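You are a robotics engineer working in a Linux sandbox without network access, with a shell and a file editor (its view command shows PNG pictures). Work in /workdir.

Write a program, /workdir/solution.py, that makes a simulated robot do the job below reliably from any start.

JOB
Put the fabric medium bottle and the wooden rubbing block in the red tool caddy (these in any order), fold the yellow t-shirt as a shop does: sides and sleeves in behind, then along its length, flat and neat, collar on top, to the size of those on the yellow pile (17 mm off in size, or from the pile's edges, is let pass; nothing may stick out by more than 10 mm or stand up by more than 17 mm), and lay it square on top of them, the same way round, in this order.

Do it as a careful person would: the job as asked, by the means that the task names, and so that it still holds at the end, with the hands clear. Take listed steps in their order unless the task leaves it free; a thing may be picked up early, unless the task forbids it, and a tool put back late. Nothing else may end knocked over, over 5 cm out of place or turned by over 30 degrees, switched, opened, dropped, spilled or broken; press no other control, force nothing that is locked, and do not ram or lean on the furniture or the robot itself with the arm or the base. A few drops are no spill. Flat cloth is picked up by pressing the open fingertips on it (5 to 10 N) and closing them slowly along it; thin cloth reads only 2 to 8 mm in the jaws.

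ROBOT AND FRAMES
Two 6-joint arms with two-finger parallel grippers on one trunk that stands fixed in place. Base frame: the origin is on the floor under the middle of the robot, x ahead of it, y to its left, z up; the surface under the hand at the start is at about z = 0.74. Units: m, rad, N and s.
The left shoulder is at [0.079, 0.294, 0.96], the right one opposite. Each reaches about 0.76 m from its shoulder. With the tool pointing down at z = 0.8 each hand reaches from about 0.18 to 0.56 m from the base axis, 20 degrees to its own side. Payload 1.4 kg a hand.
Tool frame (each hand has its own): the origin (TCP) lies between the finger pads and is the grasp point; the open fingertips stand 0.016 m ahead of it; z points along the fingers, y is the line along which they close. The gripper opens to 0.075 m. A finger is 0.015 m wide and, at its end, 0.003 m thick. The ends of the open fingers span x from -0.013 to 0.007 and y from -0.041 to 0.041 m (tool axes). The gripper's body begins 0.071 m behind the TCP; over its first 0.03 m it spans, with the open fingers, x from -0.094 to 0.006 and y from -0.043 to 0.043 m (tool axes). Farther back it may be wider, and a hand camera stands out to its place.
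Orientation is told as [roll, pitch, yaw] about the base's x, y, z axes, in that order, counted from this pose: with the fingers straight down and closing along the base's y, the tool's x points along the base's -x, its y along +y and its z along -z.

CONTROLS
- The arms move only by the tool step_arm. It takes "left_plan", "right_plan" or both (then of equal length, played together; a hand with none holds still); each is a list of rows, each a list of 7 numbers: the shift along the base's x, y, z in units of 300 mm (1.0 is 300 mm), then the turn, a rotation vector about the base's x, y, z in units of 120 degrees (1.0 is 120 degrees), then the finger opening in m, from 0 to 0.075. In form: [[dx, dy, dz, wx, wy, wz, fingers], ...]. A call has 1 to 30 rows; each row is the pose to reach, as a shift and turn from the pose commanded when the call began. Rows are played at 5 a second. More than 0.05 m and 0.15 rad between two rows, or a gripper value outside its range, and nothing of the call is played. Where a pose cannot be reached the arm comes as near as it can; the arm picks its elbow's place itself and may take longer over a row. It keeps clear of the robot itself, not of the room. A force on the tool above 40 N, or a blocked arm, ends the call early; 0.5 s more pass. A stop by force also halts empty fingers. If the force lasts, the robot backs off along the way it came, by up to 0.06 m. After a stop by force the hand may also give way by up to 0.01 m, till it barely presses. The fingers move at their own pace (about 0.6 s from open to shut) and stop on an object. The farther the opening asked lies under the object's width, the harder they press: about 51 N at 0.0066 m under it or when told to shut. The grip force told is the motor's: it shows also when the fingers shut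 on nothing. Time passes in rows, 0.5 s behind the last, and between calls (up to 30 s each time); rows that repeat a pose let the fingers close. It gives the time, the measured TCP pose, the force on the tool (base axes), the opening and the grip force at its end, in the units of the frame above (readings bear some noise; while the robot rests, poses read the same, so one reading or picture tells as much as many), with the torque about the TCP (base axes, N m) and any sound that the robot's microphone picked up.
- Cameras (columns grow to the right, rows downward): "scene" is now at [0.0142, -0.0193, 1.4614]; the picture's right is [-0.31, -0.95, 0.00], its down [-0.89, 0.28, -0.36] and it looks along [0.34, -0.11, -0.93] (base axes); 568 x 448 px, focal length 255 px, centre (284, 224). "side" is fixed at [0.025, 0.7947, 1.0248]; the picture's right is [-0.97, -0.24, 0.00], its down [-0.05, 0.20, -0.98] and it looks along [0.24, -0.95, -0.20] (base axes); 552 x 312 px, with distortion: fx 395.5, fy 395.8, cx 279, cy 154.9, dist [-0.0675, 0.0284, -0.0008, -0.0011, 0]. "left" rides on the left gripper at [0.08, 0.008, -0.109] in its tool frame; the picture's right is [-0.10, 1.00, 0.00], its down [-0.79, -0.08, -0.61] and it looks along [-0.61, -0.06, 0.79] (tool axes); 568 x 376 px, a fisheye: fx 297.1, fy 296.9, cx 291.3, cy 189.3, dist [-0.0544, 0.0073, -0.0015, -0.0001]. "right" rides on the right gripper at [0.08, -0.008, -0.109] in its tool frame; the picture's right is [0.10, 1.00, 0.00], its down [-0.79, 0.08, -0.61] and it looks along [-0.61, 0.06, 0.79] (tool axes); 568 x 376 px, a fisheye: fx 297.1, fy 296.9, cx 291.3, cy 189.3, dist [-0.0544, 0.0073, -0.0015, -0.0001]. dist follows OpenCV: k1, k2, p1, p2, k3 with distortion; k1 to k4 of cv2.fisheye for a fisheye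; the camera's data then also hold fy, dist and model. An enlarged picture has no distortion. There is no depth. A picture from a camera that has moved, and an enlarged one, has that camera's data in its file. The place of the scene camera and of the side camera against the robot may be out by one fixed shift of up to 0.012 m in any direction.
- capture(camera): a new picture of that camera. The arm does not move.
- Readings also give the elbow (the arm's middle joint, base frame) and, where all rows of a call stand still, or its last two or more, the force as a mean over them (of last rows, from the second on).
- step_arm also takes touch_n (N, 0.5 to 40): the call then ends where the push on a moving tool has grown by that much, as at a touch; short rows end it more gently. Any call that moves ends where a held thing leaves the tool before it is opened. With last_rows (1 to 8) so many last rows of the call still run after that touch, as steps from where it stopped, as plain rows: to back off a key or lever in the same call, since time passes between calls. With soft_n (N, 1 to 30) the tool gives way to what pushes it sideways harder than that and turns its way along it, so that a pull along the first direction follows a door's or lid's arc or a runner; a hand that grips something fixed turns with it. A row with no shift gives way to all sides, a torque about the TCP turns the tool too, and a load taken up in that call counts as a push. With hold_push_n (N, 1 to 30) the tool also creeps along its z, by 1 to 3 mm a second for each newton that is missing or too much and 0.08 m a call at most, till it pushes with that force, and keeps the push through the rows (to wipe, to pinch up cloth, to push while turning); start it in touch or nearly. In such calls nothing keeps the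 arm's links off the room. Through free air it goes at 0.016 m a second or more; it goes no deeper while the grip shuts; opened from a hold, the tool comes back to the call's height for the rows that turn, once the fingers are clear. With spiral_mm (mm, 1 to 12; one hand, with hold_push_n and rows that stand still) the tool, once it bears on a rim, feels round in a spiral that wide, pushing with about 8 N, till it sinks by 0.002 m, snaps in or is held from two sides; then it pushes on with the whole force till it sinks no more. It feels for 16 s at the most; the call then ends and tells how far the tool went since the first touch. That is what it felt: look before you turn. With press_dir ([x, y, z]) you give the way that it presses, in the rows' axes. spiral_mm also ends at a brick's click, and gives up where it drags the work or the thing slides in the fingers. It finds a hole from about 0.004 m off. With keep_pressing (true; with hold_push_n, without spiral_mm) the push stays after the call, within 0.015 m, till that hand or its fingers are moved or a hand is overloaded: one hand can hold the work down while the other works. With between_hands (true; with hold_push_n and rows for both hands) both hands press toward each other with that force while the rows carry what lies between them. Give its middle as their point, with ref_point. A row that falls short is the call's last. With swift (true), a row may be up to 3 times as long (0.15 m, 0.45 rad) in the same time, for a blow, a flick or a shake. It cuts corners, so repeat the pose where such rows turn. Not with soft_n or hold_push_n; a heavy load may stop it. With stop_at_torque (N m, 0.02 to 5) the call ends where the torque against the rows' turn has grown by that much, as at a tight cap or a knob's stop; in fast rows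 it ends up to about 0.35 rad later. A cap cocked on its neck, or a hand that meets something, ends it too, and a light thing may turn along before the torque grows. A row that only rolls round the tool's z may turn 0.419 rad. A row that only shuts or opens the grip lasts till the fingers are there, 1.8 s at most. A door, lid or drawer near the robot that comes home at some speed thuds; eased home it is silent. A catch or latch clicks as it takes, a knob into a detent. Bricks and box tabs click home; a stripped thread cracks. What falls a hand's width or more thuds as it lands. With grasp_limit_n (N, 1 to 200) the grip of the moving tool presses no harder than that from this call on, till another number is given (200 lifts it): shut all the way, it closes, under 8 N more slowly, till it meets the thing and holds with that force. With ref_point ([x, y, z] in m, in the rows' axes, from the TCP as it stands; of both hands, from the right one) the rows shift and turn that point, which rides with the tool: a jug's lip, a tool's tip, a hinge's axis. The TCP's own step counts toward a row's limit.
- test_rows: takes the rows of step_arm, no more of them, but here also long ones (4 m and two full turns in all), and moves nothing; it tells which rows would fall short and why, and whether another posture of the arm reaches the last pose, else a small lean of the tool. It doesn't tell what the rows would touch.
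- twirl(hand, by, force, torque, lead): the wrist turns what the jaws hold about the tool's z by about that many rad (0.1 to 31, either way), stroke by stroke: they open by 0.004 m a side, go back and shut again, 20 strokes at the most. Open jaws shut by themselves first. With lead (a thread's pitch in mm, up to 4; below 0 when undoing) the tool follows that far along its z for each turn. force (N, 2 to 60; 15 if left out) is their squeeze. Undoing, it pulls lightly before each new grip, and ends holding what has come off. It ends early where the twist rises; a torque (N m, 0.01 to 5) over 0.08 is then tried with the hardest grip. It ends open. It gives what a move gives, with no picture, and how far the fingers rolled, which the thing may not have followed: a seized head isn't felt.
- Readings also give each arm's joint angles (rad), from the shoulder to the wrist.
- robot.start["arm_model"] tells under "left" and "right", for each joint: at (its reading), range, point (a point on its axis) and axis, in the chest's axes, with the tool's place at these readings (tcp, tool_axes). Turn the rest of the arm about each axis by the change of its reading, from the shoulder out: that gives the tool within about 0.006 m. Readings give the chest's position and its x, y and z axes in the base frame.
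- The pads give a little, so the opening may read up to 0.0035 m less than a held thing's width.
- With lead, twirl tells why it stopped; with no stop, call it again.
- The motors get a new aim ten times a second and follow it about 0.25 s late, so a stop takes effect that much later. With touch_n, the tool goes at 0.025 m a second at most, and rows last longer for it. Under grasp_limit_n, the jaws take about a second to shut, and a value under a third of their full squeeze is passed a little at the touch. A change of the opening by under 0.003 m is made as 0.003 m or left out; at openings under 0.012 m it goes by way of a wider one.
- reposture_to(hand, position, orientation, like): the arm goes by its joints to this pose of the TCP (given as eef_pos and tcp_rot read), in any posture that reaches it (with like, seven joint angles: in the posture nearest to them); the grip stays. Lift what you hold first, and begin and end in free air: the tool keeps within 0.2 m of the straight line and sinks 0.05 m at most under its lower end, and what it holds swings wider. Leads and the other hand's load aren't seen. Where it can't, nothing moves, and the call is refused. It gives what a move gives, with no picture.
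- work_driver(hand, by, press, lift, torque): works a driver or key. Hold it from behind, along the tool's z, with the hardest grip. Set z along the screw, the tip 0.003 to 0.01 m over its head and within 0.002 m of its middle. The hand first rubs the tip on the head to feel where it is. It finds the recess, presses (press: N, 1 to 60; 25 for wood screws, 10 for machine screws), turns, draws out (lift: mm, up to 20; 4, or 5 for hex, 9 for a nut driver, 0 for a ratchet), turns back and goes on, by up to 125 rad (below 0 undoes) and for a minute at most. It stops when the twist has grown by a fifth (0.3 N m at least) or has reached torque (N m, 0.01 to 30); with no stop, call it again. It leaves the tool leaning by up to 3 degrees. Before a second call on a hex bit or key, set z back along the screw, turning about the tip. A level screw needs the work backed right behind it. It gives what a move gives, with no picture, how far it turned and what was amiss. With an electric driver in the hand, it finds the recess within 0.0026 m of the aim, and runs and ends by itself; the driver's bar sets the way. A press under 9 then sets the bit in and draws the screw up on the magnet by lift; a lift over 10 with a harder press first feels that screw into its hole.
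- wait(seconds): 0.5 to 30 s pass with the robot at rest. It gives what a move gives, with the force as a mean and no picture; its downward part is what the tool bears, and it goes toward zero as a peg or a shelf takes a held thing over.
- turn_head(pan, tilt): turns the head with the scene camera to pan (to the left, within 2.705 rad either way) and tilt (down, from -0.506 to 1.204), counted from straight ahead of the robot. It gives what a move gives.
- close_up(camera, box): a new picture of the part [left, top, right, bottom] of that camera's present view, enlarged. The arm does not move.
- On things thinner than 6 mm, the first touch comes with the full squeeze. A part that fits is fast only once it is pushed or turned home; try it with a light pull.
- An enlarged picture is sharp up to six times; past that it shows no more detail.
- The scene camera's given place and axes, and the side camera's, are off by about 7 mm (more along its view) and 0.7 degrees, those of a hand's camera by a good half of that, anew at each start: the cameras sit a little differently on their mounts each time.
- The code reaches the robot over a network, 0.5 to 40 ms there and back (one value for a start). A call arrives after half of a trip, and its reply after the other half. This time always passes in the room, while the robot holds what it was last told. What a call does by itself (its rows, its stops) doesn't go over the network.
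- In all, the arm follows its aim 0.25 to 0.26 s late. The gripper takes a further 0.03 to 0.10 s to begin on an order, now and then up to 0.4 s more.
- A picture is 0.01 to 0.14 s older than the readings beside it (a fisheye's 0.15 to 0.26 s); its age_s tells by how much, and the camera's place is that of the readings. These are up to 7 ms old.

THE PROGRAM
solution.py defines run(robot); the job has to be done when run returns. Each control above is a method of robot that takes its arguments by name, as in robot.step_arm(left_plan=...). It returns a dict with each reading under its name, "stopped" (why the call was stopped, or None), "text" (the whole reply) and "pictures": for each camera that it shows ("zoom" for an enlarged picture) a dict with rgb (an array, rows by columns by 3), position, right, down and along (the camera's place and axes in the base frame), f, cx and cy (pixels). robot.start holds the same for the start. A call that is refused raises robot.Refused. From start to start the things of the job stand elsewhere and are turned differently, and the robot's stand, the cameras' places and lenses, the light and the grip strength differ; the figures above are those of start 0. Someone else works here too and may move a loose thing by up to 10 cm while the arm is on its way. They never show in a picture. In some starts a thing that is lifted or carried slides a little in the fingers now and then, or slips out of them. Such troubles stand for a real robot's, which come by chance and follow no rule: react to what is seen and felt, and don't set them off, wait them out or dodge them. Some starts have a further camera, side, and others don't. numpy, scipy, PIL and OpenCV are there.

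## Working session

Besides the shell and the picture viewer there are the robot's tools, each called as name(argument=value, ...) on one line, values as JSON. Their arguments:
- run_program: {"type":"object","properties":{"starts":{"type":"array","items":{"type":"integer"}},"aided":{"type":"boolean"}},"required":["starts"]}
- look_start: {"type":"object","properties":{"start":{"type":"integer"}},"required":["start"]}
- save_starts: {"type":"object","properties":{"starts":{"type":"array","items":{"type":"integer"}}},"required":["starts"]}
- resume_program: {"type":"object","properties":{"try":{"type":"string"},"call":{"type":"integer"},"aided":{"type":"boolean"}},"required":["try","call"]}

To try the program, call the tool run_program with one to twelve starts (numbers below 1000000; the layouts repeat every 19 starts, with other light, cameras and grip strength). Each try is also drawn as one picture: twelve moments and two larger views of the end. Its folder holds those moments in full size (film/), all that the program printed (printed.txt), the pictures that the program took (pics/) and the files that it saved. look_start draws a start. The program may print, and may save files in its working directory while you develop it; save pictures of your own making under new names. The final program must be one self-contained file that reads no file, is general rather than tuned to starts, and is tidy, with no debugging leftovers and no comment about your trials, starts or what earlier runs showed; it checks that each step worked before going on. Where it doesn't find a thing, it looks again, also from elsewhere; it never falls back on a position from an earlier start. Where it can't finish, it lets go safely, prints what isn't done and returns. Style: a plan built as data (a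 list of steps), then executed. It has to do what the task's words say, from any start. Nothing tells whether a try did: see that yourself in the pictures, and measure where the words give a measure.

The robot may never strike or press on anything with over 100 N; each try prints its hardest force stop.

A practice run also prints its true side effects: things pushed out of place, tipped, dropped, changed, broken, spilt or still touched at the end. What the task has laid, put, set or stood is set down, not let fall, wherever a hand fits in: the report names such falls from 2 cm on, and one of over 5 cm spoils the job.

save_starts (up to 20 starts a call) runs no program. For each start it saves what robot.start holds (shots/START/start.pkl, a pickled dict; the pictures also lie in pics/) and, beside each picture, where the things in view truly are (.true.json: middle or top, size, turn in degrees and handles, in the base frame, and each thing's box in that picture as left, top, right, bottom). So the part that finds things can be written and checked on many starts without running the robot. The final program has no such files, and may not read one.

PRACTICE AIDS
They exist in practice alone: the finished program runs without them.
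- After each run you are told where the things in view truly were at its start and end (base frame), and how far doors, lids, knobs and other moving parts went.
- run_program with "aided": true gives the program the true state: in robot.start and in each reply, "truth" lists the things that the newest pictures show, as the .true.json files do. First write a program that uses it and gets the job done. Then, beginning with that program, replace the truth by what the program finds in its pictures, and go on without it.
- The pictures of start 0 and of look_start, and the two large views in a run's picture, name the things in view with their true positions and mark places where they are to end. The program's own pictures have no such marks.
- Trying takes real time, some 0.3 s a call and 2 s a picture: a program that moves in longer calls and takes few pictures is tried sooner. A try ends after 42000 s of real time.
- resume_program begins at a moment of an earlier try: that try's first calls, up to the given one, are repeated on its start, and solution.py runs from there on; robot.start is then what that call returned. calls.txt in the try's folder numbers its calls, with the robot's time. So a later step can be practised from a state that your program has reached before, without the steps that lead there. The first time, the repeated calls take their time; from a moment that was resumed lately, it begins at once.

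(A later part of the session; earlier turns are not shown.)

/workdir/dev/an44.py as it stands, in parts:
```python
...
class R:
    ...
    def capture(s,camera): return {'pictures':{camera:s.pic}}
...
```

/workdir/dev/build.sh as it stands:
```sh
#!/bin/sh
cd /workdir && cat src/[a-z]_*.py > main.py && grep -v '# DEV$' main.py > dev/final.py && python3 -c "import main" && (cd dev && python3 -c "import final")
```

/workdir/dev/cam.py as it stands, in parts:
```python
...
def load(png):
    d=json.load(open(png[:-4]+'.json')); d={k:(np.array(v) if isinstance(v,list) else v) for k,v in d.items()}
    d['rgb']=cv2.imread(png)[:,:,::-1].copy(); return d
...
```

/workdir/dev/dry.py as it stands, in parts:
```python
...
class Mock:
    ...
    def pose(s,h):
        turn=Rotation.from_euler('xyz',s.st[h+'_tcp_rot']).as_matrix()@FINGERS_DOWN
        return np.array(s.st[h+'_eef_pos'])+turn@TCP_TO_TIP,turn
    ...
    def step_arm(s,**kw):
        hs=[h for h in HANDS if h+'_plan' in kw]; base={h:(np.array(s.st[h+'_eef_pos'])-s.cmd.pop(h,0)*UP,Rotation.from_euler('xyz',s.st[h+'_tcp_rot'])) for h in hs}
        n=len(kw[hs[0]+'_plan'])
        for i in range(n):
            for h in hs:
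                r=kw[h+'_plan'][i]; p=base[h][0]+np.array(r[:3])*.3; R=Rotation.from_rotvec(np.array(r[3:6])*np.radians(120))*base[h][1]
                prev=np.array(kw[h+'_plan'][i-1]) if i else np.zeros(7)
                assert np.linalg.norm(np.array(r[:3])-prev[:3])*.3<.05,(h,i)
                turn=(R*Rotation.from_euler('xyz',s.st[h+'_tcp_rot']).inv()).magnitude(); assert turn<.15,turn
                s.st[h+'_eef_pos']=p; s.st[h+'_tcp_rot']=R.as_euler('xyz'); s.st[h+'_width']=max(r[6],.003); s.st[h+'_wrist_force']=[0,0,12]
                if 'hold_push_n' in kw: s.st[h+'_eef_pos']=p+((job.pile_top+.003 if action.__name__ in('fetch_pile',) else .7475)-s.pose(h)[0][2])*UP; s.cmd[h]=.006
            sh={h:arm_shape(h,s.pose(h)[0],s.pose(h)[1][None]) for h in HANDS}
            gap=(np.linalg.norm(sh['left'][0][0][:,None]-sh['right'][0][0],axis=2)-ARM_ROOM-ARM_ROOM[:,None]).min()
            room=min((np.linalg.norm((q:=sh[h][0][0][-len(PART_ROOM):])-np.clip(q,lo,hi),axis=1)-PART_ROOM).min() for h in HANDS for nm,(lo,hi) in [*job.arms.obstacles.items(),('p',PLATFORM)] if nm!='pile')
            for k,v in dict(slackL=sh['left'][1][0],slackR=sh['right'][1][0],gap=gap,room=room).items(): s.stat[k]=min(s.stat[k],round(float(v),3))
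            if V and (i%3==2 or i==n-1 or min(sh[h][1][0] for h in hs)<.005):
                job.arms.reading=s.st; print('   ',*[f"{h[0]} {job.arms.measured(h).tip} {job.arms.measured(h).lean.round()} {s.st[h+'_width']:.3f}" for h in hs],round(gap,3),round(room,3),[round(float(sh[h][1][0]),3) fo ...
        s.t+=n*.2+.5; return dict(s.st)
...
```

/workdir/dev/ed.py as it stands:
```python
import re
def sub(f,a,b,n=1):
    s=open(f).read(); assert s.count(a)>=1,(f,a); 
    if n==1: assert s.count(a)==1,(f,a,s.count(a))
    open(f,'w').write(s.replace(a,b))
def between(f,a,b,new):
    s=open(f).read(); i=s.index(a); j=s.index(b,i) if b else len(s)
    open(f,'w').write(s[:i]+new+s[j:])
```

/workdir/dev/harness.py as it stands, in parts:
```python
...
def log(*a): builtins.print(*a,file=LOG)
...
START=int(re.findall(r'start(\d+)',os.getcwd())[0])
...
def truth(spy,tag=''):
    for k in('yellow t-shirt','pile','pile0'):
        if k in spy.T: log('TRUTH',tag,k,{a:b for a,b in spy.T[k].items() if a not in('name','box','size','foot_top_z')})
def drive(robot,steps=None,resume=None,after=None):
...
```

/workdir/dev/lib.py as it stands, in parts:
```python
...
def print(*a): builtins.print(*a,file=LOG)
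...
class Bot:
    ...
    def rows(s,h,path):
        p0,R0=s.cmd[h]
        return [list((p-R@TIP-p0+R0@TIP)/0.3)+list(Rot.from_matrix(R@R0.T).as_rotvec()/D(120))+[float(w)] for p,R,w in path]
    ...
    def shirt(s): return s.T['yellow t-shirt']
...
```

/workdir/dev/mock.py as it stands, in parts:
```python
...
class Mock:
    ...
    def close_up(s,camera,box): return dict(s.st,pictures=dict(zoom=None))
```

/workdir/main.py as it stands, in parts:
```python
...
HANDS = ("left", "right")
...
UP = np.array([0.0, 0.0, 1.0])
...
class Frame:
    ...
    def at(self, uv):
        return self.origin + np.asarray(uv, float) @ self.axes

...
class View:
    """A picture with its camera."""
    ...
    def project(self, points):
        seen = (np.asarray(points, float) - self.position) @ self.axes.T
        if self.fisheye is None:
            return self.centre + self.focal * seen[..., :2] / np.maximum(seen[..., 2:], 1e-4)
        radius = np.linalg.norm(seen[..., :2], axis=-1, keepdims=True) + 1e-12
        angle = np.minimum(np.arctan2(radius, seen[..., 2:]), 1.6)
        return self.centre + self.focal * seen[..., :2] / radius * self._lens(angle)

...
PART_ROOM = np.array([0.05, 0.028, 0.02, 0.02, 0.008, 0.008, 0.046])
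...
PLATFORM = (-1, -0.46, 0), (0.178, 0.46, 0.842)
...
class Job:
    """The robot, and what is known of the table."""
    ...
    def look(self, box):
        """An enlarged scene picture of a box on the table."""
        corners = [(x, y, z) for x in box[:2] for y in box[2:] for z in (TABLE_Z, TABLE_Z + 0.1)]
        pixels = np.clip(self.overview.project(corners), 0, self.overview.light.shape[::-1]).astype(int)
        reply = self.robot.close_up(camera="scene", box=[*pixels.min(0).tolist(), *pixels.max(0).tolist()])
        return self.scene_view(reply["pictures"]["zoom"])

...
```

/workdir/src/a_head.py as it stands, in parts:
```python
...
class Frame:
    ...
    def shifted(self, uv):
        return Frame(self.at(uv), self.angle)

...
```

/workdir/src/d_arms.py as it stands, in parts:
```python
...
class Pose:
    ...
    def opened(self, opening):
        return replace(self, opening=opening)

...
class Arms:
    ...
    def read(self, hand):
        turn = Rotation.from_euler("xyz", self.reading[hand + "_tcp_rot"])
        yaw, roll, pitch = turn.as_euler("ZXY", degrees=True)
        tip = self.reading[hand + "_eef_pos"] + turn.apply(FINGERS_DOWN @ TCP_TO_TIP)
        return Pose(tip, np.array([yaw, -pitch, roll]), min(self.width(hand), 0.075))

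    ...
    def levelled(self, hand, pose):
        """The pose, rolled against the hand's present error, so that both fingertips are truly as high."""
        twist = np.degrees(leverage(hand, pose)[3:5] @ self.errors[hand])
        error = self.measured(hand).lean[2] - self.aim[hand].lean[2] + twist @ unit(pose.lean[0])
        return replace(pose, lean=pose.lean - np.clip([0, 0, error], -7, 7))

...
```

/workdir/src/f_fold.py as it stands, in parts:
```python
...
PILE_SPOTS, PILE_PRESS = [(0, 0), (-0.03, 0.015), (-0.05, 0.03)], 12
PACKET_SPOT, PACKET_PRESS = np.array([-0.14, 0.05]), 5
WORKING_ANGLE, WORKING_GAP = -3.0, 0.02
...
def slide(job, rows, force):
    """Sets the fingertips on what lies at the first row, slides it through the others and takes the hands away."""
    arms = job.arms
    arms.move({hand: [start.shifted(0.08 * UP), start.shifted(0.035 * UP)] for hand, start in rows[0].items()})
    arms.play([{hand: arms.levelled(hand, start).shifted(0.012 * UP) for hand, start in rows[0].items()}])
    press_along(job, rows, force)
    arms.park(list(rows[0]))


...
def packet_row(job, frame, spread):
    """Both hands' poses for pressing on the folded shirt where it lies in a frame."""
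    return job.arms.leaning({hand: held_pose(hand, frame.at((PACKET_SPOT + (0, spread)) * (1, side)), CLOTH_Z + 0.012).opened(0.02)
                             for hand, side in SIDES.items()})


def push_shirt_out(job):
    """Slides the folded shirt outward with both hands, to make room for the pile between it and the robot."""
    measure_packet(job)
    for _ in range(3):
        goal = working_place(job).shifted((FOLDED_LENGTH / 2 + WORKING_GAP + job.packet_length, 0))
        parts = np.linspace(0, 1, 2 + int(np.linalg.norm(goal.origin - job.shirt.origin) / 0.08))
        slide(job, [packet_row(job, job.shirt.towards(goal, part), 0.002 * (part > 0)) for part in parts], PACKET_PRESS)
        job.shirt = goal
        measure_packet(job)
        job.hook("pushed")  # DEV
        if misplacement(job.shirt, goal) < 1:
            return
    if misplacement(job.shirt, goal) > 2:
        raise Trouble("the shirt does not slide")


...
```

```bash
cd /workdir; python3 - <<'EOF'
import sys; sys.path.insert(0,'dev')
from ed import *
F='src/f_fold.py'
sub(F,'np.array([-0.14, 0.05]), 5','np.array([-0.15, 0.05]), 5')
sub(F,'CLOTH_Z + 0.012).opened(0.02)','CLOTH_Z + 0.008).opened(0.02)')
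sub(F,'job.shirt.origin) / 0.08))','job.shirt.origin) / 0.055))')
sub(F,'arms.levelled(hand, start).shifted(0.012 * UP) for hand, start in rows[0].items()','arms.levelled(hand, start).shifted(0.015 * UP) for hand, start in rows[0].items()')
s=open('dev/dry.py').read()
s=s.replace("""            for k,v in dict(slackL""","""            if '-w' in sys.argv and room<-.004: print('      worst',action.__name__,min((round(float((r:=np.linalg.norm((q:=sh[h][0][0][-len(PART_ROOM):])-np.clip(q,lo,hi),axis=1)-PART_ROOM).min()),3),h,nm,int(r.argmin())) for h in HANDS for nm,(lo,hi) in [*job.arms.obstacles.items(),('p',PLATFORM)] if nm!='pile'),s.pose('left')[0])
            for k,v in dict(slackL""")
open('dev/dry.py','w').write(s)
EOF
sh dev/build.sh; for g in "0 1 2 3 4 5" "6 7 8 9 10 11" "12 13 14 15 16" "17 18 98 99"; do python3 dev/dry.py -q -w -m $g > "/tmp/dry_${g%% *}.txt" 2>&1 & done; wait; cat /tmp/dry_0.txt /tmp/dry_6.txt /tmp/dry_12.txt /tmp/dry_17.txt; nproc
```

```text
== 0 (0.193, -0.14, 0.338, -0.506, 10)
== 1 (0.243, -0.19, 0.424, -0.567, -5)
      worst lay_on_pile (-0.009, 'left', 'caddy', 1) [ 0.366 -0.023  0.748]
      worst lay_on_pile (-0.009, 'left', 'caddy', 1) [ 0.366 -0.023  0.748]
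      worst lay_on_pile (-0.009, 'left', 'caddy', 1) [ 0.366 -0.023  0.748]
      worst lay_on_pile (-0.009, 'left', 'caddy', 1) [ 0.366 -0.023  0.748]
      worst lay_on_pile (-0.009, 'left', 'caddy', 1) [ 0.366 -0.023  0.748]
      worst lay_on_pile (-0.009, 'left', 'caddy', 1) [ 0.366 -0.023  0.748]
      worst lay_on_pile (-0.006, 'left', 'caddy', 1) [ 0.386 -0.027  0.748]
      worst lay_on_pile (-0.007, 'left', 'caddy', 1) [ 0.405 -0.03   0.742]
      worst lay_on_pile (-0.007, 'left', 'caddy', 1) [ 0.337 -0.025  0.748]
      worst lay_on_pile (-0.007, 'left', 'caddy', 1) [ 0.337 -0.025  0.748]
      worst lay_on_pile (-0.007, 'left', 'caddy', 1) [ 0.337 -0.025  0.748]
      worst lay_on_pile (-0.007, 'left', 'caddy', 1) [ 0.337 -0.025  0.748]
      worst lay_on_pile (-0.007, 'left', 'caddy', 1) [ 0.337 -0.025  0.748]
      worst lay_on_pile (-0.007, 'left', 'caddy', 1) [ 0.337 -0.025  0.748]
      worst lay_on_pile (-0.006, 'left', 'caddy', 1) [ 0.356 -0.027  0.748]
      worst lay_on_pile (-0.005, 'left', 'caddy', 1) [ 0.375 -0.029  0.748]
      worst lay_on_pile (-0.008, 'left', 'caddy', 1) [ 0.375 -0.029  0.742]
  lay_on_pile     t=41 cpu=2.2 {'slackL': 0.023, 'slackR': 0.097, 'gap': 0.043, 'room': -0.009, 'turn': 0} [ 0.357 -0.09 ] -3
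== 2 (0.293, -0.29, 0.425, -0.682, 3)
      worst push_shirt_out (-0.01, 'left', 'caddy', 1) [ 0.541 -0.102  0.748]
      worst push_shirt_out (-0.007, 'left', 'caddy', 1) [ 0.557 -0.104  0.748]
      worst push_shirt_out (-0.004, 'left', 'table', 1) [ 0.573 -0.106  0.742]
  push_shirt_out  t=19 cpu=1.2 {'slackL': 0.022, 'slackR': 0.042, 'gap': 0.024, 'room': -0.01, 'turn': 0}
      worst lay_on_pile (-0.013, 'left', 'caddy', 1) [ 0.366 -0.08   0.748]
      worst lay_on_pile (-0.013, 'left', 'caddy', 1) [ 0.366 -0.08   0.748]
      worst lay_on_pile (-0.013, 'left', 'caddy', 1) [ 0.366 -0.08   0.748]
      worst lay_on_pile (-0.013, 'left', 'caddy', 1) [ 0.366 -0.08   0.748]
      worst lay_on_pile (-0.013, 'left', 'caddy', 1) [ 0.366 -0.08   0.748]
      worst lay_on_pile (-0.013, 'left', 'caddy', 1) [ 0.366 -0.08   0.748]
      worst lay_on_pile (-0.013, 'left', 'caddy', 1) [ 0.386 -0.084  0.748]
      worst lay_on_pile (-0.013, 'left', 'caddy', 1) [ 0.405 -0.087  0.748]
      worst lay_on_pile (-0.019, 'left', 'caddy', 1) [ 0.405 -0.087  0.742]
      worst lay_on_pile (-0.006, 'left', 'caddy', 1) [ 0.405 -0.087  0.755]
      worst lay_on_pile (-0.013, 'left', 'caddy', 1) [ 0.337 -0.082  0.748]
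      worst lay_on_pile (-0.013, 'left', 'caddy', 1) [ 0.337 -0.082  0.748]
      worst lay_on_pile (-0.013, 'left', 'caddy', 1) [ 0.337 -0.082  0.748]
      worst lay_on_pile (-0.013, 'left', 'caddy', 1) [ 0.337 -0.082  0.748]
      worst lay_on_pile (-0.013, 'left', 'caddy', 1) [ 0.337 -0.082  0.748]
      worst lay_on_pile (-0.013, 'left', 'caddy', 1) [ 0.337 -0.082  0.748]
      worst lay_on_pile (-0.013, 'left', 'caddy', 1) [ 0.356 -0.084  0.748]
      worst lay_on_pile (-0.013, 'left', 'caddy', 1) [ 0.375 -0.086  0.748]
      worst lay_on_pile (-0.019, 'left', 'caddy', 1) [ 0.375 -0.086  0.742]
      worst lay_on_pile (-0.006, 'left', 'caddy', 1) [ 0.375 -0.086  0.755]
  lay_on_pile     t=42 cpu=2.5 {'slackL': 0.022, 'slackR': 0.097, 'gap': 0.022, 'room': -0.019, 'turn': 0} [ 0.357 -0.147] -3
== 3 (0.193, -0.19, 0.321, -0.572, 14)
      worst lay_on_pile (-0.009, 'left', 'caddy', 1) [ 0.366 -0.023  0.748]
      worst lay_on_pile (-0.009, 'left', 'caddy', 1) [ 0.366 -0.023  0.748]
      worst lay_on_pile (-0.009, 'left', 'caddy', 1) [ 0.366 -0.023  0.748]
      worst lay_on_pile (-0.009, 'left', 'caddy', 1) [ 0.366 -0.023  0.748]
      worst lay_on_pile (-0.009, 'left', 'caddy', 1) [ 0.366 -0.023  0.748]
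      worst lay_on_pile (-0.009, 'left', 'caddy', 1) [ 0.366 -0.023  0.748]
      worst lay_on_pile (-0.006, 'left', 'caddy', 1) [ 0.386 -0.027  0.748]
      worst lay_on_pile (-0.007, 'left', 'caddy', 1) [ 0.405 -0.03   0.742]
      worst lay_on_pile (-0.007, 'left', 'caddy', 1) [ 0.337 -0.025  0.748]
      worst lay_on_pile (-0.007, 'left', 'caddy', 1) [ 0.337 -0.025  0.748]
      worst lay_on_pile (-0.007, 'left', 'caddy', 1) [ 0.337 -0.025  0.748]
      worst lay_on_pile (-0.007, 'left', 'caddy', 1) [ 0.337 -0.025  0.748]
      worst lay_on_pile (-0.007, 'left', 'caddy', 1) [ 0.337 -0.025  0.748]
      worst lay_on_pile (-0.007, 'left', 'caddy', 1) [ 0.337 -0.025  0.748]
      worst lay_on_pile (-0.006, 'left', 'caddy', 1) [ 0.356 -0.027  0.748]
      worst lay_on_pile (-0.005, 'left', 'caddy', 1) [ 0.375 -0.029  0.748]
      worst lay_on_pile (-0.008, 'left', 'caddy', 1) [ 0.375 -0.029  0.742]
  lay_on_pile     t=41 cpu=2.4 {'slackL': 0.023, 'slackR': 0.097, 'gap': 0.043, 'room': -0.009, 'turn': 0} [ 0.357 -0.09 ] -3
== 4 (0.343, -0.14, 0.444, -0.469, -2)
      worst push_shirt_out (-0.008, 'left', 'table', 1) [ 0.574 -0.049  0.742]
  push_shirt_out  t=18 cpu=1.2 {'slackL': 0.021, 'slackR': 0.042, 'gap': 0.033, 'room': -0.008, 'turn': 0}
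== 5 (0.193, -0.19, 0.379, -0.571, -4)
      worst lay_on_pile (-0.009, 'left', 'caddy', 1) [ 0.366 -0.023  0.748]
      worst lay_on_pile (-0.009, 'left', 'caddy', 1) [ 0.366 -0.023  0.748]
      worst lay_on_pile (-0.009, 'left', 'caddy', 1) [ 0.366 -0.023  0.748]
      worst lay_on_pile (-0.009, 'left', 'caddy', 1) [ 0.366 -0.023  0.748]
      worst lay_on_pile (-0.009, 'left', 'caddy', 1) [ 0.366 -0.023  0.748]
      worst lay_on_pile (-0.009, 'left', 'caddy', 1) [ 0.366 -0.023  0.748]
      worst lay_on_pile (-0.006, 'left', 'caddy', 1) [ 0.386 -0.027  0.748]
      worst lay_on_pile (-0.007, 'left', 'caddy', 1) [ 0.405 -0.03   0.742]
      worst lay_on_pile (-0.007, 'left', 'caddy', 1) [ 0.337 -0.025  0.748]
      worst lay_on_pile (-0.007, 'left', 'caddy', 1) [ 0.337 -0.025  0.748]
      worst lay_on_pile (-0.007, 'left', 'caddy', 1) [ 0.337 -0.025  0.748]
      worst lay_on_pile (-0.007, 'left', 'caddy', 1) [ 0.337 -0.025  0.748]
      worst lay_on_pile (-0.007, 'left', 'caddy', 1) [ 0.337 -0.025  0.748]
      worst lay_on_pile (-0.007, 'left', 'caddy', 1) [ 0.337 -0.025  0.748]
      worst lay_on_pile (-0.006, 'left', 'caddy', 1) [ 0.356 -0.027  0.748]
      worst lay_on_pile (-0.005, 'left', 'caddy', 1) [ 0.375 -0.029  0.748]
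      worst lay_on_pile (-0.008, 'left', 'caddy', 1) [ 0.375 -0.029  0.742]
  lay_on_pile     t=41 cpu=2.2 {'slackL': 0.023, 'slackR': 0.097, 'gap': 0.043, 'room': -0.009, 'turn': 0} [ 0.357 -0.09 ] -3
== 6 (0.243, -0.14, 0.395, -0.537, -5)
== 7 (0.293, -0.19, 0.44, -0.583, -4)
      worst lay_on_pile (-0.009, 'left', 'caddy', 1) [ 0.366 -0.023  0.748]
      worst lay_on_pile (-0.009, 'left', 'caddy', 1) [ 0.366 -0.023  0.748]
      worst lay_on_pile (-0.009, 'left', 'caddy', 1) [ 0.366 -0.023  0.748]
      worst lay_on_pile (-0.009, 'left', 'caddy', 1) [ 0.366 -0.023  0.748]
      worst lay_on_pile (-0.009, 'left', 'caddy', 1) [ 0.366 -0.023  0.748]
      worst lay_on_pile (-0.009, 'left', 'caddy', 1) [ 0.366 -0.023  0.748]
      worst lay_on_pile (-0.006, 'left', 'caddy', 1) [ 0.386 -0.027  0.748]
      worst lay_on_pile (-0.007, 'left', 'caddy', 1) [ 0.405 -0.03   0.742]
      worst lay_on_pile (-0.007, 'left', 'caddy', 1) [ 0.337 -0.025  0.748]
      worst lay_on_pile (-0.007, 'left', 'caddy', 1) [ 0.337 -0.025  0.748]
      worst lay_on_pile (-0.007, 'left', 'caddy', 1) [ 0.337 -0.025  0.748]
      worst lay_on_pile (-0.007, 'left', 'caddy', 1) [ 0.337 -0.025  0.748]
      worst lay_on_pile (-0.007, 'left', 'caddy', 1) [ 0.337 -0.025  0.748]
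      worst lay_on_pile (-0.007, 'left', 'caddy', 1) [ 0.337 -0.025  0.748]
      worst lay_on_pile (-0.006, 'left', 'caddy', 1) [ 0.356 -0.027  0.748]
      worst lay_on_pile (-0.005, 'left', 'caddy', 1) [ 0.375 -0.029  0.748]
      worst lay_on_pile (-0.008, 'left', 'caddy', 1) [ 0.375 -0.029  0.742]
  lay_on_pile     t=41 cpu=2.1 {'slackL': 0.024, 'slackR': 0.097, 'gap': 0.043, 'room': -0.009, 'turn': 0} [ 0.357 -0.09 ] -3
== 8 (0.293, -0.24, 0.416, -0.618, 8)
      worst push_shirt_out (-0.006, 'left', 'caddy', 1) [ 0.541 -0.059  0.748]
  push_shirt_out  t=19 cpu=1.4 {'slackL': 0.022, 'slackR': 0.043, 'gap': 0.028, 'room': -0.006, 'turn': 0}
      worst lay_on_pile (-0.013, 'left', 'caddy', 1) [ 0.366 -0.03   0.748]
      worst lay_on_pile (-0.013, 'left', 'caddy', 1) [ 0.366 -0.03   0.748]
      worst lay_on_pile (-0.013, 'left', 'caddy', 1) [ 0.366 -0.03   0.748]
      worst lay_on_pile (-0.013, 'left', 'caddy', 1) [ 0.366 -0.03   0.748]
      worst lay_on_pile (-0.013, 'left', 'caddy', 1) [ 0.366 -0.03   0.748]
      worst lay_on_pile (-0.013, 'left', 'caddy', 1) [ 0.366 -0.03   0.748]
      worst lay_on_pile (-0.013, 'left', 'caddy', 1) [ 0.386 -0.034  0.748]
      worst lay_on_pile (-0.013, 'left', 'caddy', 1) [ 0.405 -0.037  0.748]
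      worst lay_on_pile (-0.019, 'left', 'caddy', 1) [ 0.405 -0.037  0.742]
      worst lay_on_pile (-0.006, 'left', 'caddy', 1) [ 0.405 -0.037  0.755]
      worst lay_on_pile (-0.013, 'left', 'caddy', 1) [ 0.337 -0.032  0.748]
      worst lay_on_pile (-0.013, 'left', 'caddy', 1) [ 0.337 -0.032  0.748]
      worst lay_on_pile (-0.013, 'left', 'caddy', 1) [ 0.337 -0.032  0.748]
      worst lay_on_pile (-0.013, 'left', 'caddy', 1) [ 0.337 -0.032  0.748]
      worst lay_on_pile (-0.013, 'left', 'caddy', 1) [ 0.337 -0.032  0.748]
      worst lay_on_pile (-0.013, 'left', 'caddy', 1) [ 0.337 -0.032  0.748]
      worst lay_on_pile (-0.013, 'left', 'caddy', 1) [ 0.356 -0.034  0.748]
      worst lay_on_pile (-0.013, 'left', 'caddy', 1) [ 0.375 -0.036  0.748]
      worst lay_on_pile (-0.019, 'left', 'caddy', 1) [ 0.375 -0.036  0.742]
      worst lay_on_pile (-0.006, 'left', 'caddy', 1) [ 0.375 -0.036  0.755]
  lay_on_pile     t=41 cpu=2.3 {'slackL': 0.022, 'slackR': 0.097, 'gap': 0.031, 'room': -0.019, 'turn': 0} [ 0.357 -0.097] -3
== 9 (0.343, -0.19, 0.498, -0.587, 1)
      worst push_shirt_out (-0.008, 'left', 'table', 1) [ 0.574 -0.049  0.742]
  push_shirt_out  t=18 cpu=1.1 {'slackL': 0.021, 'slackR': 0.042, 'gap': 0.033, 'room': -0.008, 'turn': 0}
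      worst lay_on_pile (-0.006, 'left', 'caddy', 1) [ 0.387 -0.027  0.748]
      worst lay_on_pile (-0.007, 'left', 'caddy', 1) [ 0.406 -0.03   0.742]
      worst lay_on_pile (-0.007, 'left', 'caddy', 1) [ 0.376 -0.029  0.742]
  lay_on_pile     t=41 cpu=2.3 {'slackL': 0.023, 'slackR': 0.097, 'gap': 0.047, 'room': -0.007, 'turn': 0} [ 0.358 -0.09 ] -3
== 10 (0.243, -0.19, 0.368, -0.542, -5)
      worst lay_on_pile (-0.009, 'left', 'caddy', 1) [ 0.366 -0.023  0.748]
      worst lay_on_pile (-0.009, 'left', 'caddy', 1) [ 0.366 -0.023  0.748]
      worst lay_on_pile (-0.009, 'left', 'caddy', 1) [ 0.366 -0.023  0.748]
      worst lay_on_pile (-0.009, 'left', 'caddy', 1) [ 0.366 -0.023  0.748]
      worst lay_on_pile (-0.009, 'left', 'caddy', 1) [ 0.366 -0.023  0.748]
      worst lay_on_pile (-0.009, 'left', 'caddy', 1) [ 0.366 -0.023  0.748]
      worst lay_on_pile (-0.006, 'left', 'caddy', 1) [ 0.386 -0.027  0.748]
      worst lay_on_pile (-0.007, 'left', 'caddy', 1) [ 0.405 -0.03   0.742]
      worst lay_on_pile (-0.007, 'left', 'caddy', 1) [ 0.337 -0.025  0.748]
      worst lay_on_pile (-0.007, 'left', 'caddy', 1) [ 0.337 -0.025  0.748]
      worst lay_on_pile (-0.007, 'left', 'caddy', 1) [ 0.337 -0.025  0.748]
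      worst lay_on_pile (-0.007, 'left', 'caddy', 1) [ 0.337 -0.025  0.748]
      worst lay_on_pile (-0.007, 'left', 'caddy', 1) [ 0.337 -0.025  0.748]
      worst lay_on_pile (-0.007, 'left', 'caddy', 1) [ 0.337 -0.025  0.748]
      worst lay_on_pile (-0.006, 'left', 'caddy', 1) [ 0.356 -0.027  0.748]
      worst lay_on_pile (-0.005, 'left', 'caddy', 1) [ 0.375 -0.029  0.748]
      worst lay_on_pile (-0.008, 'left', 'caddy', 1) [ 0.375 -0.029  0.742]
  lay_on_pile     t=41 cpu=2.1 {'slackL': 0.023, 'slackR': 0.097, 'gap': 0.043, 'room': -0.009, 'turn': 0} [ 0.357 -0.09 ] -3
== 11 (0.243, -0.24, 0.406, -0.611, 10)
  push_shirt_out  t=19 cpu=0.9 {'slackL': 0.022, 'slackR': 0.043, 'gap': 0.028, 'room': -0.004, 'turn': 0}
      worst lay_on_pile (-0.013, 'left', 'caddy', 1) [ 0.366 -0.03   0.748]
      worst lay_on_pile (-0.013, 'left', 'caddy', 1) [ 0.366 -0.03   0.748]
      worst lay_on_pile (-0.013, 'left', 'caddy', 1) [ 0.366 -0.03   0.748]
      worst lay_on_pile (-0.013, 'left', 'caddy', 1) [ 0.366 -0.03   0.748]
      worst lay_on_pile (-0.013, 'left', 'caddy', 1) [ 0.366 -0.03   0.748]
      worst lay_on_pile (-0.013, 'left', 'caddy', 1) [ 0.366 -0.03   0.748]
      worst lay_on_pile (-0.013, 'left', 'caddy', 1) [ 0.386 -0.034  0.748]
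      worst lay_on_pile (-0.013, 'left', 'caddy', 1) [ 0.405 -0.037  0.748]
      worst lay_on_pile (-0.019, 'left', 'caddy', 1) [ 0.405 -0.037  0.742]
      worst lay_on_pile (-0.006, 'left', 'caddy', 1) [ 0.405 -0.037  0.755]
      worst lay_on_pile (-0.013, 'left', 'caddy', 1) [ 0.337 -0.032  0.748]
      worst lay_on_pile (-0.013, 'left', 'caddy', 1) [ 0.337 -0.032  0.748]
      worst lay_on_pile (-0.013, 'left', 'caddy', 1) [ 0.337 -0.032  0.748]
      worst lay_on_pile (-0.013, 'left', 'caddy', 1) [ 0.337 -0.032  0.748]
      worst lay_on_pile (-0.013, 'left', 'caddy', 1) [ 0.337 -0.032  0.748]
      worst lay_on_pile (-0.013, 'left', 'caddy', 1) [ 0.337 -0.032  0.748]
      worst lay_on_pile (-0.013, 'left', 'caddy', 1) [ 0.356 -0.034  0.748]
      worst lay_on_pile (-0.013, 'left', 'caddy', 1) [ 0.375 -0.036  0.748]
      worst lay_on_pile (-0.019, 'left', 'caddy', 1) [ 0.375 -0.036  0.742]
      worst lay_on_pile (-0.006, 'left', 'caddy', 1) [ 0.375 -0.036  0.755]
  lay_on_pile     t=41 cpu=2.0 {'slackL': 0.022, 'slackR': 0.097, 'gap': 0.043, 'room': -0.019, 'turn': 0} [ 0.357 -0.097] -3
== 12 (0.193, -0.24, 0.345, -0.611, 5)
      worst lay_on_pile (-0.013, 'left', 'caddy', 1) [ 0.366 -0.03   0.748]
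      worst lay_on_pile (-0.013, 'left', 'caddy', 1) [ 0.366 -0.03   0.748]
      worst lay_on_pile (-0.013, 'left', 'caddy', 1) [ 0.366 -0.03   0.748]
      worst lay_on_pile (-0.013, 'left', 'caddy', 1) [ 0.366 -0.03   0.748]
      worst lay_on_pile (-0.013, 'left', 'caddy', 1) [ 0.366 -0.03   0.748]
      worst lay_on_pile (-0.013, 'left', 'caddy', 1) [ 0.366 -0.03   0.748]
      worst lay_on_pile (-0.013, 'left', 'caddy', 1) [ 0.386 -0.034  0.748]
      worst lay_on_pile (-0.013, 'left', 'caddy', 1) [ 0.405 -0.037  0.748]
      worst lay_on_pile (-0.019, 'left', 'caddy', 1) [ 0.405 -0.037  0.742]
      worst lay_on_pile (-0.006, 'left', 'caddy', 1) [ 0.405 -0.037  0.755]
      worst lay_on_pile (-0.013, 'left', 'caddy', 1) [ 0.337 -0.032  0.748]
      worst lay_on_pile (-0.013, 'left', 'caddy', 1) [ 0.337 -0.032  0.748]
      worst lay_on_pile (-0.013, 'left', 'caddy', 1) [ 0.337 -0.032  0.748]
      worst lay_on_pile (-0.013, 'left', 'caddy', 1) [ 0.337 -0.032  0.748]
      worst lay_on_pile (-0.013, 'left', 'caddy', 1) [ 0.337 -0.032  0.748]
      worst lay_on_pile (-0.013, 'left', 'caddy', 1) [ 0.337 -0.032  0.748]
      worst lay_on_pile (-0.013, 'left', 'caddy', 1) [ 0.356 -0.034  0.748]
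      worst lay_on_pile (-0.013, 'left', 'caddy', 1) [ 0.375 -0.036  0.748]
      worst lay_on_pile (-0.019, 'left', 'caddy', 1) [ 0.375 -0.036  0.742]
      worst lay_on_pile (-0.006, 'left', 'caddy', 1) [ 0.375 -0.036  0.755]
  lay_on_pile     t=41 cpu=2.3 {'slackL': 0.022, 'slackR': 0.097, 'gap': 0.043, 'room': -0.019, 'turn': 0} [ 0.357 -0.097] -3
== 13 (0.343, -0.14, 0.501, -0.533, 5)
      worst push_shirt_out (-0.008, 'left', 'table', 1) [ 0.574 -0.049  0.742]
  push_shirt_out  t=18 cpu=1.0 {'slackL': 0.021, 'slackR': 0.042, 'gap': 0.033, 'room': -0.008, 'turn': 0}
== 14 (0.293, -0.29, 0.483, -0.669, -10)
      worst push_shirt_out (-0.01, 'left', 'caddy', 1) [ 0.541 -0.102  0.748]
      worst push_shirt_out (-0.007, 'left', 'caddy', 1) [ 0.557 -0.104  0.748]
      worst push_shirt_out (-0.004, 'left', 'table', 1) [ 0.573 -0.106  0.742]
  push_shirt_out  t=19 cpu=1.2 {'slackL': 0.022, 'slackR': 0.042, 'gap': 0.024, 'room': -0.01, 'turn': 0}
      worst lay_on_pile (-0.013, 'left', 'caddy', 1) [ 0.366 -0.08   0.748]
      worst lay_on_pile (-0.013, 'left', 'caddy', 1) [ 0.366 -0.08   0.748]
      worst lay_on_pile (-0.013, 'left', 'caddy', 1) [ 0.366 -0.08   0.748]
      worst lay_on_pile (-0.013, 'left', 'caddy', 1) [ 0.366 -0.08   0.748]
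      worst lay_on_pile (-0.013, 'left', 'caddy', 1) [ 0.366 -0.08   0.748]
      worst lay_on_pile (-0.013, 'left', 'caddy', 1) [ 0.366 -0.08   0.748]
      worst lay_on_pile (-0.013, 'left', 'caddy', 1) [ 0.386 -0.084  0.748]
      worst lay_on_pile (-0.013, 'left', 'caddy', 1) [ 0.405 -0.087  0.748]
      worst lay_on_pile (-0.019, 'left', 'caddy', 1) [ 0.405 -0.087  0.742]
      worst lay_on_pile (-0.006, 'left', 'caddy', 1) [ 0.405 -0.087  0.755]
      worst lay_on_pile (-0.013, 'left', 'caddy', 1) [ 0.337 -0.082  0.748]
      worst lay_on_pile (-0.013, 'left', 'caddy', 1) [ 0.337 -0.082  0.748]
      worst lay_on_pile (-0.013, 'left', 'caddy', 1) [ 0.337 -0.082  0.748]
      worst lay_on_pile (-0.013, 'left', 'caddy', 1) [ 0.337 -0.082  0.748]
      worst lay_on_pile (-0.013, 'left', 'caddy', 1) [ 0.337 -0.082  0.748]
      worst lay_on_pile (-0.013, 'left', 'caddy', 1) [ 0.337 -0.082  0.748]
      worst lay_on_pile (-0.013, 'left', 'caddy', 1) [ 0.356 -0.084  0.748]
      worst lay_on_pile (-0.013, 'left', 'caddy', 1) [ 0.375 -0.086  0.748]
      worst lay_on_pile (-0.019, 'left', 'caddy', 1) [ 0.375 -0.086  0.742]
      worst lay_on_pile (-0.006, 'left', 'caddy', 1) [ 0.375 -0.086  0.755]
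  lay_on_pile     t=42 cpu=2.3 {'slackL': 0.022, 'slackR': 0.097, 'gap': 0.022, 'room': -0.019, 'turn': 0} [ 0.357 -0.147] -3
== 15 (0.243, -0.24, 0.394, -0.614, -16)
  push_shirt_out  t=19 cpu=1.1 {'slackL': 0.022, 'slackR': 0.043, 'gap': 0.028, 'room': -0.004, 'turn': 0}
      worst lay_on_pile (-0.013, 'left', 'caddy', 1) [ 0.366 -0.03   0.748]
      worst lay_on_pile (-0.013, 'left', 'caddy', 1) [ 0.366 -0.03   0.748]
      worst lay_on_pile (-0.013, 'left', 'caddy', 1) [ 0.366 -0.03   0.748]
      worst lay_on_pile (-0.013, 'left', 'caddy', 1) [ 0.366 -0.03   0.748]
      worst lay_on_pile (-0.013, 'left', 'caddy', 1) [ 0.366 -0.03   0.748]
      worst lay_on_pile (-0.013, 'left', 'caddy', 1) [ 0.366 -0.03   0.748]
      worst lay_on_pile (-0.013, 'left', 'caddy', 1) [ 0.386 -0.034  0.748]
      worst lay_on_pile (-0.013, 'left', 'caddy', 1) [ 0.405 -0.037  0.748]
      worst lay_on_pile (-0.019, 'left', 'caddy', 1) [ 0.405 -0.037  0.742]
      worst lay_on_pile (-0.006, 'left', 'caddy', 1) [ 0.405 -0.037  0.755]
      worst lay_on_pile (-0.013, 'left', 'caddy', 1) [ 0.337 -0.032  0.748]
      worst lay_on_pile (-0.013, 'left', 'caddy', 1) [ 0.337 -0.032  0.748]
      worst lay_on_pile (-0.013, 'left', 'caddy', 1) [ 0.337 -0.032  0.748]
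      worst lay_on_pile (-0.013, 'left', 'caddy', 1) [ 0.337 -0.032  0.748]
      worst lay_on_pile (-0.013, 'left', 'caddy', 1) [ 0.337 -0.032  0.748]
      worst lay_on_pile (-0.013, 'left', 'caddy', 1) [ 0.337 -0.032  0.748]
      worst lay_on_pile (-0.013, 'left', 'caddy', 1) [ 0.356 -0.034  0.748]
      worst lay_on_pile (-0.013, 'left', 'caddy', 1) [ 0.375 -0.036  0.748]
      worst lay_on_pile (-0.019, 'left', 'caddy', 1) [ 0.375 -0.036  0.742]
      worst lay_on_pile (-0.006, 'left', 'caddy', 1) [ 0.375 -0.036  0.755]
  lay_on_pile     t=41 cpu=2.3 {'slackL': 0.022, 'slackR': 0.097, 'gap': 0.043, 'room': -0.019, 'turn': 0} [ 0.357 -0.097] -3
  return_pile     t=26 cpu=1.0 {'slackL': 0.172, 'slackR': 0.0, 'gap': 0.188, 'room': 0.0, 'turn': 0} [ 0.393 -0.614] -7
== 16 (0.293, -0.14, 0.391, -0.537, -1)
== 17 (0.193, -0.24, 0.324, -0.644, 5)
      worst lay_on_pile (-0.013, 'left', 'caddy', 1) [ 0.366 -0.03   0.748]
      worst lay_on_pile (-0.013, 'left', 'caddy', 1) [ 0.366 -0.03   0.748]
      worst lay_on_pile (-0.013, 'left', 'caddy', 1) [ 0.366 -0.03   0.748]
      worst lay_on_pile (-0.013, 'left', 'caddy', 1) [ 0.366 -0.03   0.748]
      worst lay_on_pile (-0.013, 'left', 'caddy', 1) [ 0.366 -0.03   0.748]
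      worst lay_on_pile (-0.013, 'left', 'caddy', 1) [ 0.366 -0.03   0.748]
      worst lay_on_pile (-0.013, 'left', 'caddy', 1) [ 0.386 -0.034  0.748]
      worst lay_on_pile (-0.013, 'left', 'caddy', 1) [ 0.405 -0.037  0.748]
      worst lay_on_pile (-0.019, 'left', 'caddy', 1) [ 0.405 -0.037  0.742]
      worst lay_on_pile (-0.006, 'left', 'caddy', 1) [ 0.405 -0.037  0.755]
      worst lay_on_pile (-0.013, 'left', 'caddy', 1) [ 0.337 -0.032  0.748]
      worst lay_on_pile (-0.013, 'left', 'caddy', 1) [ 0.337 -0.032  0.748]
      worst lay_on_pile (-0.013, 'left', 'caddy', 1) [ 0.337 -0.032  0.748]
      worst lay_on_pile (-0.013, 'left', 'caddy', 1) [ 0.337 -0.032  0.748]
      worst lay_on_pile (-0.013, 'left', 'caddy', 1) [ 0.337 -0.032  0.748]
      worst lay_on_pile (-0.013, 'left', 'caddy', 1) [ 0.337 -0.032  0.748]
      worst lay_on_pile (-0.013, 'left', 'caddy', 1) [ 0.356 -0.034  0.748]
      worst lay_on_pile (-0.013, 'left', 'caddy', 1) [ 0.375 -0.036  0.748]
      worst lay_on_pile (-0.019, 'left', 'caddy', 1) [ 0.375 -0.036  0.742]
      worst lay_on_pile (-0.006, 'left', 'caddy', 1) [ 0.375 -0.036  0.755]
  lay_on_pile     t=41 cpu=2.3 {'slackL': 0.022, 'slackR': 0.097, 'gap': 0.043, 'room': -0.019, 'turn': 0} [ 0.357 -0.097] -3
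== 18 (0.193, -0.09, 0.404, -0.485, -1)
== 98 (0.343, -0.24, 0.51, -0.64, 8)
      worst push_shirt_out (-0.008, 'left', 'caddy', 1) [ 0.574 -0.056  0.742]
  push_shirt_out  t=18 cpu=1.1 {'slackL': 0.02, 'slackR': 0.042, 'gap': 0.028, 'room': -0.008, 'turn': 0}
      worst lay_on_pile (-0.006, 'left', 'caddy', 1) [ 0.367 -0.03   0.748]
      worst lay_on_pile (-0.006, 'left', 'caddy', 1) [ 0.367 -0.03   0.748]
      worst lay_on_pile (-0.006, 'left', 'caddy', 1) [ 0.367 -0.03   0.748]
      worst lay_on_pile (-0.006, 'left', 'caddy', 1) [ 0.367 -0.03   0.748]
      worst lay_on_pile (-0.006, 'left', 'caddy', 1) [ 0.367 -0.03   0.748]
      worst lay_on_pile (-0.006, 'left', 'caddy', 1) [ 0.367 -0.03   0.748]
      worst lay_on_pile (-0.013, 'left', 'caddy', 1) [ 0.387 -0.034  0.748]
      worst lay_on_pile (-0.013, 'left', 'caddy', 1) [ 0.406 -0.037  0.748]
      worst lay_on_pile (-0.019, 'left', 'caddy', 1) [ 0.406 -0.037  0.742]
      worst lay_on_pile (-0.006, 'left', 'caddy', 1) [ 0.406 -0.037  0.755]
      worst lay_on_pile (-0.012, 'left', 'caddy', 1) [ 0.376 -0.036  0.748]
      worst lay_on_pile (-0.017, 'left', 'caddy', 1) [ 0.376 -0.036  0.742]
      worst lay_on_pile (-0.005, 'left', 'caddy', 1) [ 0.376 -0.036  0.755]
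  lay_on_pile     t=41 cpu=2.3 {'slackL': 0.022, 'slackR': 0.097, 'gap': 0.031, 'room': -0.019, 'turn': 0} [ 0.358 -0.097] -3
  return_pile     t=30 cpu=1.1 {'slackL': 0.171, 'slackR': 0.0, 'gap': 0.189, 'room': 0.014, 'turn': 0} [ 0.508 -0.64 ] 5
== 99 (0.293, -0.29, 0.49, -0.69, -12)
      worst push_shirt_out (-0.01, 'left', 'caddy', 1) [ 0.541 -0.102  0.748]
      worst push_shirt_out (-0.007, 'left', 'caddy', 1) [ 0.557 -0.104  0.748]
      worst push_shirt_out (-0.004, 'left', 'table', 1) [ 0.573 -0.106  0.742]
  push_shirt_out  t=19 cpu=1.1 {'slackL': 0.022, 'slackR': 0.042, 'gap': 0.024, 'room': -0.01, 'turn': 0}
      worst lay_on_pile (-0.013, 'left', 'caddy', 1) [ 0.366 -0.08   0.748]
      worst lay_on_pile (-0.013, 'left', 'caddy', 1) [ 0.366 -0.08   0.748]
      worst lay_on_pile (-0.013, 'left', 'caddy', 1) [ 0.366 -0.08   0.748]
      worst lay_on_pile (-0.013, 'left', 'caddy', 1) [ 0.366 -0.08   0.748]
      worst lay_on_pile (-0.013, 'left', 'caddy', 1) [ 0.366 -0.08   0.748]
      worst lay_on_pile (-0.013, 'left', 'caddy', 1) [ 0.366 -0.08   0.748]
      worst lay_on_pile (-0.013, 'left', 'caddy', 1) [ 0.386 -0.084  0.748]
      worst lay_on_pile (-0.013, 'left', 'caddy', 1) [ 0.405 -0.087  0.748]
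      worst lay_on_pile (-0.019, 'left', 'caddy', 1) [ 0.405 -0.087  0.742]
      worst lay_on_pile (-0.006, 'left', 'caddy', 1) [ 0.405 -0.087  0.755]
      worst lay_on_pile (-0.013, 'left', 'caddy', 1) [ 0.337 -0.082  0.748]
      worst lay_on_pile (-0.013, 'left', 'caddy', 1) [ 0.337 -0.082  0.748]
      worst lay_on_pile (-0.013, 'left', 'caddy', 1) [ 0.337 -0.082  0.748]
      worst lay_on_pile (-0.013, 'left', 'caddy', 1) [ 0.337 -0.082  0.748]
      worst lay_on_pile (-0.013, 'left', 'caddy', 1) [ 0.337 -0.082  0.748]
      worst lay_on_pile (-0.013, 'left', 'caddy', 1) [ 0.337 -0.082  0.748]
      worst lay_on_pile (-0.013, 'left', 'caddy', 1) [ 0.356 -0.084  0.748]
      worst lay_on_pile (-0.013, 'left', 'caddy', 1) [ 0.375 -0.086  0.748]
      worst lay_on_pile (-0.019, 'left', 'caddy', 1) [ 0.375 -0.086  0.742]
      worst lay_on_pile (-0.006, 'left', 'caddy', 1) [ 0.375 -0.086  0.755]
  lay_on_pile     t=42 cpu=2.5 {'slackL': 0.022, 'slackR': 0.097, 'gap': 0.022, 'room': -0.019, 'turn': 0} [ 0.357 -0.147] -3
2
```

```bash
cd /workdir; sed -i 's|job.shirt.origin) / 0.055))|job.shirt.origin) / 0.045))|' src/f_fold.py; sh dev/build.sh; grep -l "resume" dev/sol*.py | tail -3; grep -h "resume" dev/sol*.py | tail -5; grep "^saved" runs/037_start17/log.txt; grep -n "" runs/037_start17/calls.txt | sed -n '186,200p' | cut -c1-140; grep -B8 "^saved 8" runs/037_start17/log.txt | cut -c1-120
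```

```text
dev/sol028.py
dev/sol032.py
    drive(robot,steps=[6,7,8],resume='from.pkl')
    drive(robot,steps=[7,8,9],resume=f'/workdir/runs/031_start{START}/state6.pkl')
saved 0 at call 17
saved 1 at call 40
saved 2 at call 64
saved 3 at call 75
saved 4 at call 85
saved 5 at call 100
saved 6 at call 126
saved 7 at call 143
saved 8 at call 184
186:186 222.5 s test_rows
187:187 227.1 s step_arm
188:188 227.1 s capture
189:189 227.2 s capture
190:190 227.4 s test_rows
191:191 228.3 s step_arm
192:192 229.2 s step_arm
193:193 230.4 s step_arm
194:194 231.5 s step_arm
195:195 231.6 s capture
196:196 231.7 s capture
197:197 232.5 s step_arm
198:198 232.5 s test_rows
199:199 233.7 s step_arm
200:200 234.6 s step_arm
#183 t=221.8 rt=2084 park<slide reposture_to {'hand': 'right', 'position': [0.4089459634432212, -0.43034864830009595, 1.
#184 t=None rt=2085 look<see_print close_up {'camera': 'scene', 'box': [229, 190, 367, 318]}
   > register (array([ 0.3,  5. ,  0. , -0. , -0. , -1.3]), 666)
   > see_pile Frame(origin=array([ 0.3495, -0.0702]), angle=np.float64(-2.1292397228611044))
errors {'left': array([-8.3, 10.5, -1.3, -0.1, -1. ,  0.8, -4.8, -1.1, -0.1]), 'right': array([-2.3, 19.7, -1.8, -0.5, -
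TRUTH (last seen) yellow t-shirt {'centre': [0.588, -0.1, 0.754], 'corners': [[0.498, -0.184, 0.76], [0.704, -0.201, 0.7
TRUTH (last seen) pile {'centre': [0.349, -0.081, 0.771], 'yaw': -92.0, 'tilt': 0}
TRUTH (last seen) pile0 {'centre': [0.359, -0.094, 0.75], 'yaw': -94.0, 'tilt': 0}
saved 8 at call 184
```

```bash
cd /workdir; cat > dev/sol038.py <<'EOF'
import sys; sys.path.insert(0,'/workdir/dev')
from harness import *
def side(spy,pts):
    if 'sv' not in spy.__dict__:
        try: spy.sv=M.View(spy.capture(camera='side')['pictures']['side'])
        except spy.Refused: spy.sv=None
    if spy.sv is None: return
    px=spy.sv.project(np.array(pts)); lo=np.maximum(px.min(0),0).astype(int); hi=np.minimum(px.max(0),(552,312)).astype(int)
    spy.close_up(camera='side',box=[*lo.tolist(),*hi.tolist()])
def hook(job,tag):
    spy=job.robot; log('HOOK',tag)
    if tag=='strip': side(spy,[(.2,-.04,.72),(.75,-.04,.72),(.2,-.2,.85)])
    elif tag=='top':
        x,y=job.arms.aim['left'].tip[:2]
        side(spy,[(x-.06,y+.05,.73),(x+.28,y+.05,.73),(x-.06,y-.15,.86),(x+.28,y-.15,.86)])
    else:
        x,y=job.pile.origin if tag in('laid','done','home','over','climb') else job.shirt.at((-.115,0))
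        d=.3 if tag in('over','climb') else .16
        side(spy,[(x-.16,y+.1,.73),(x+d,y+.1,.73),(x-.16,y-.1,.88),(x+d,y-.1,.88)])
        if tag in('done',): job.look((x-.17,x+.17,y-.17,y+.17))
    spy.wait(seconds=.5); truth(spy,tag)
M.Job.hook=hook
def run(robot):
    if (robot.start.get('clock') or 0)>1 or 'zoom' in robot.start['pictures']:
        resumed(robot)
    else: drive(robot)
def resumed(robot):
    class R:
        def __init__(s): s.start=dict(pickle.load(open('/workdir/shots/0/start.pkl','rb')),truth=[]); s.Refused=robot.Refused
        def __getattr__(s,n): return getattr(robot,n)
    drive(R(),steps=[9,10],resume=f'/workdir/runs/037_start{START}/state8.pkl')
EOF
cp dev/sol038.py solution.py; cp -r src dev/src_038
```

```text
(no output)
```

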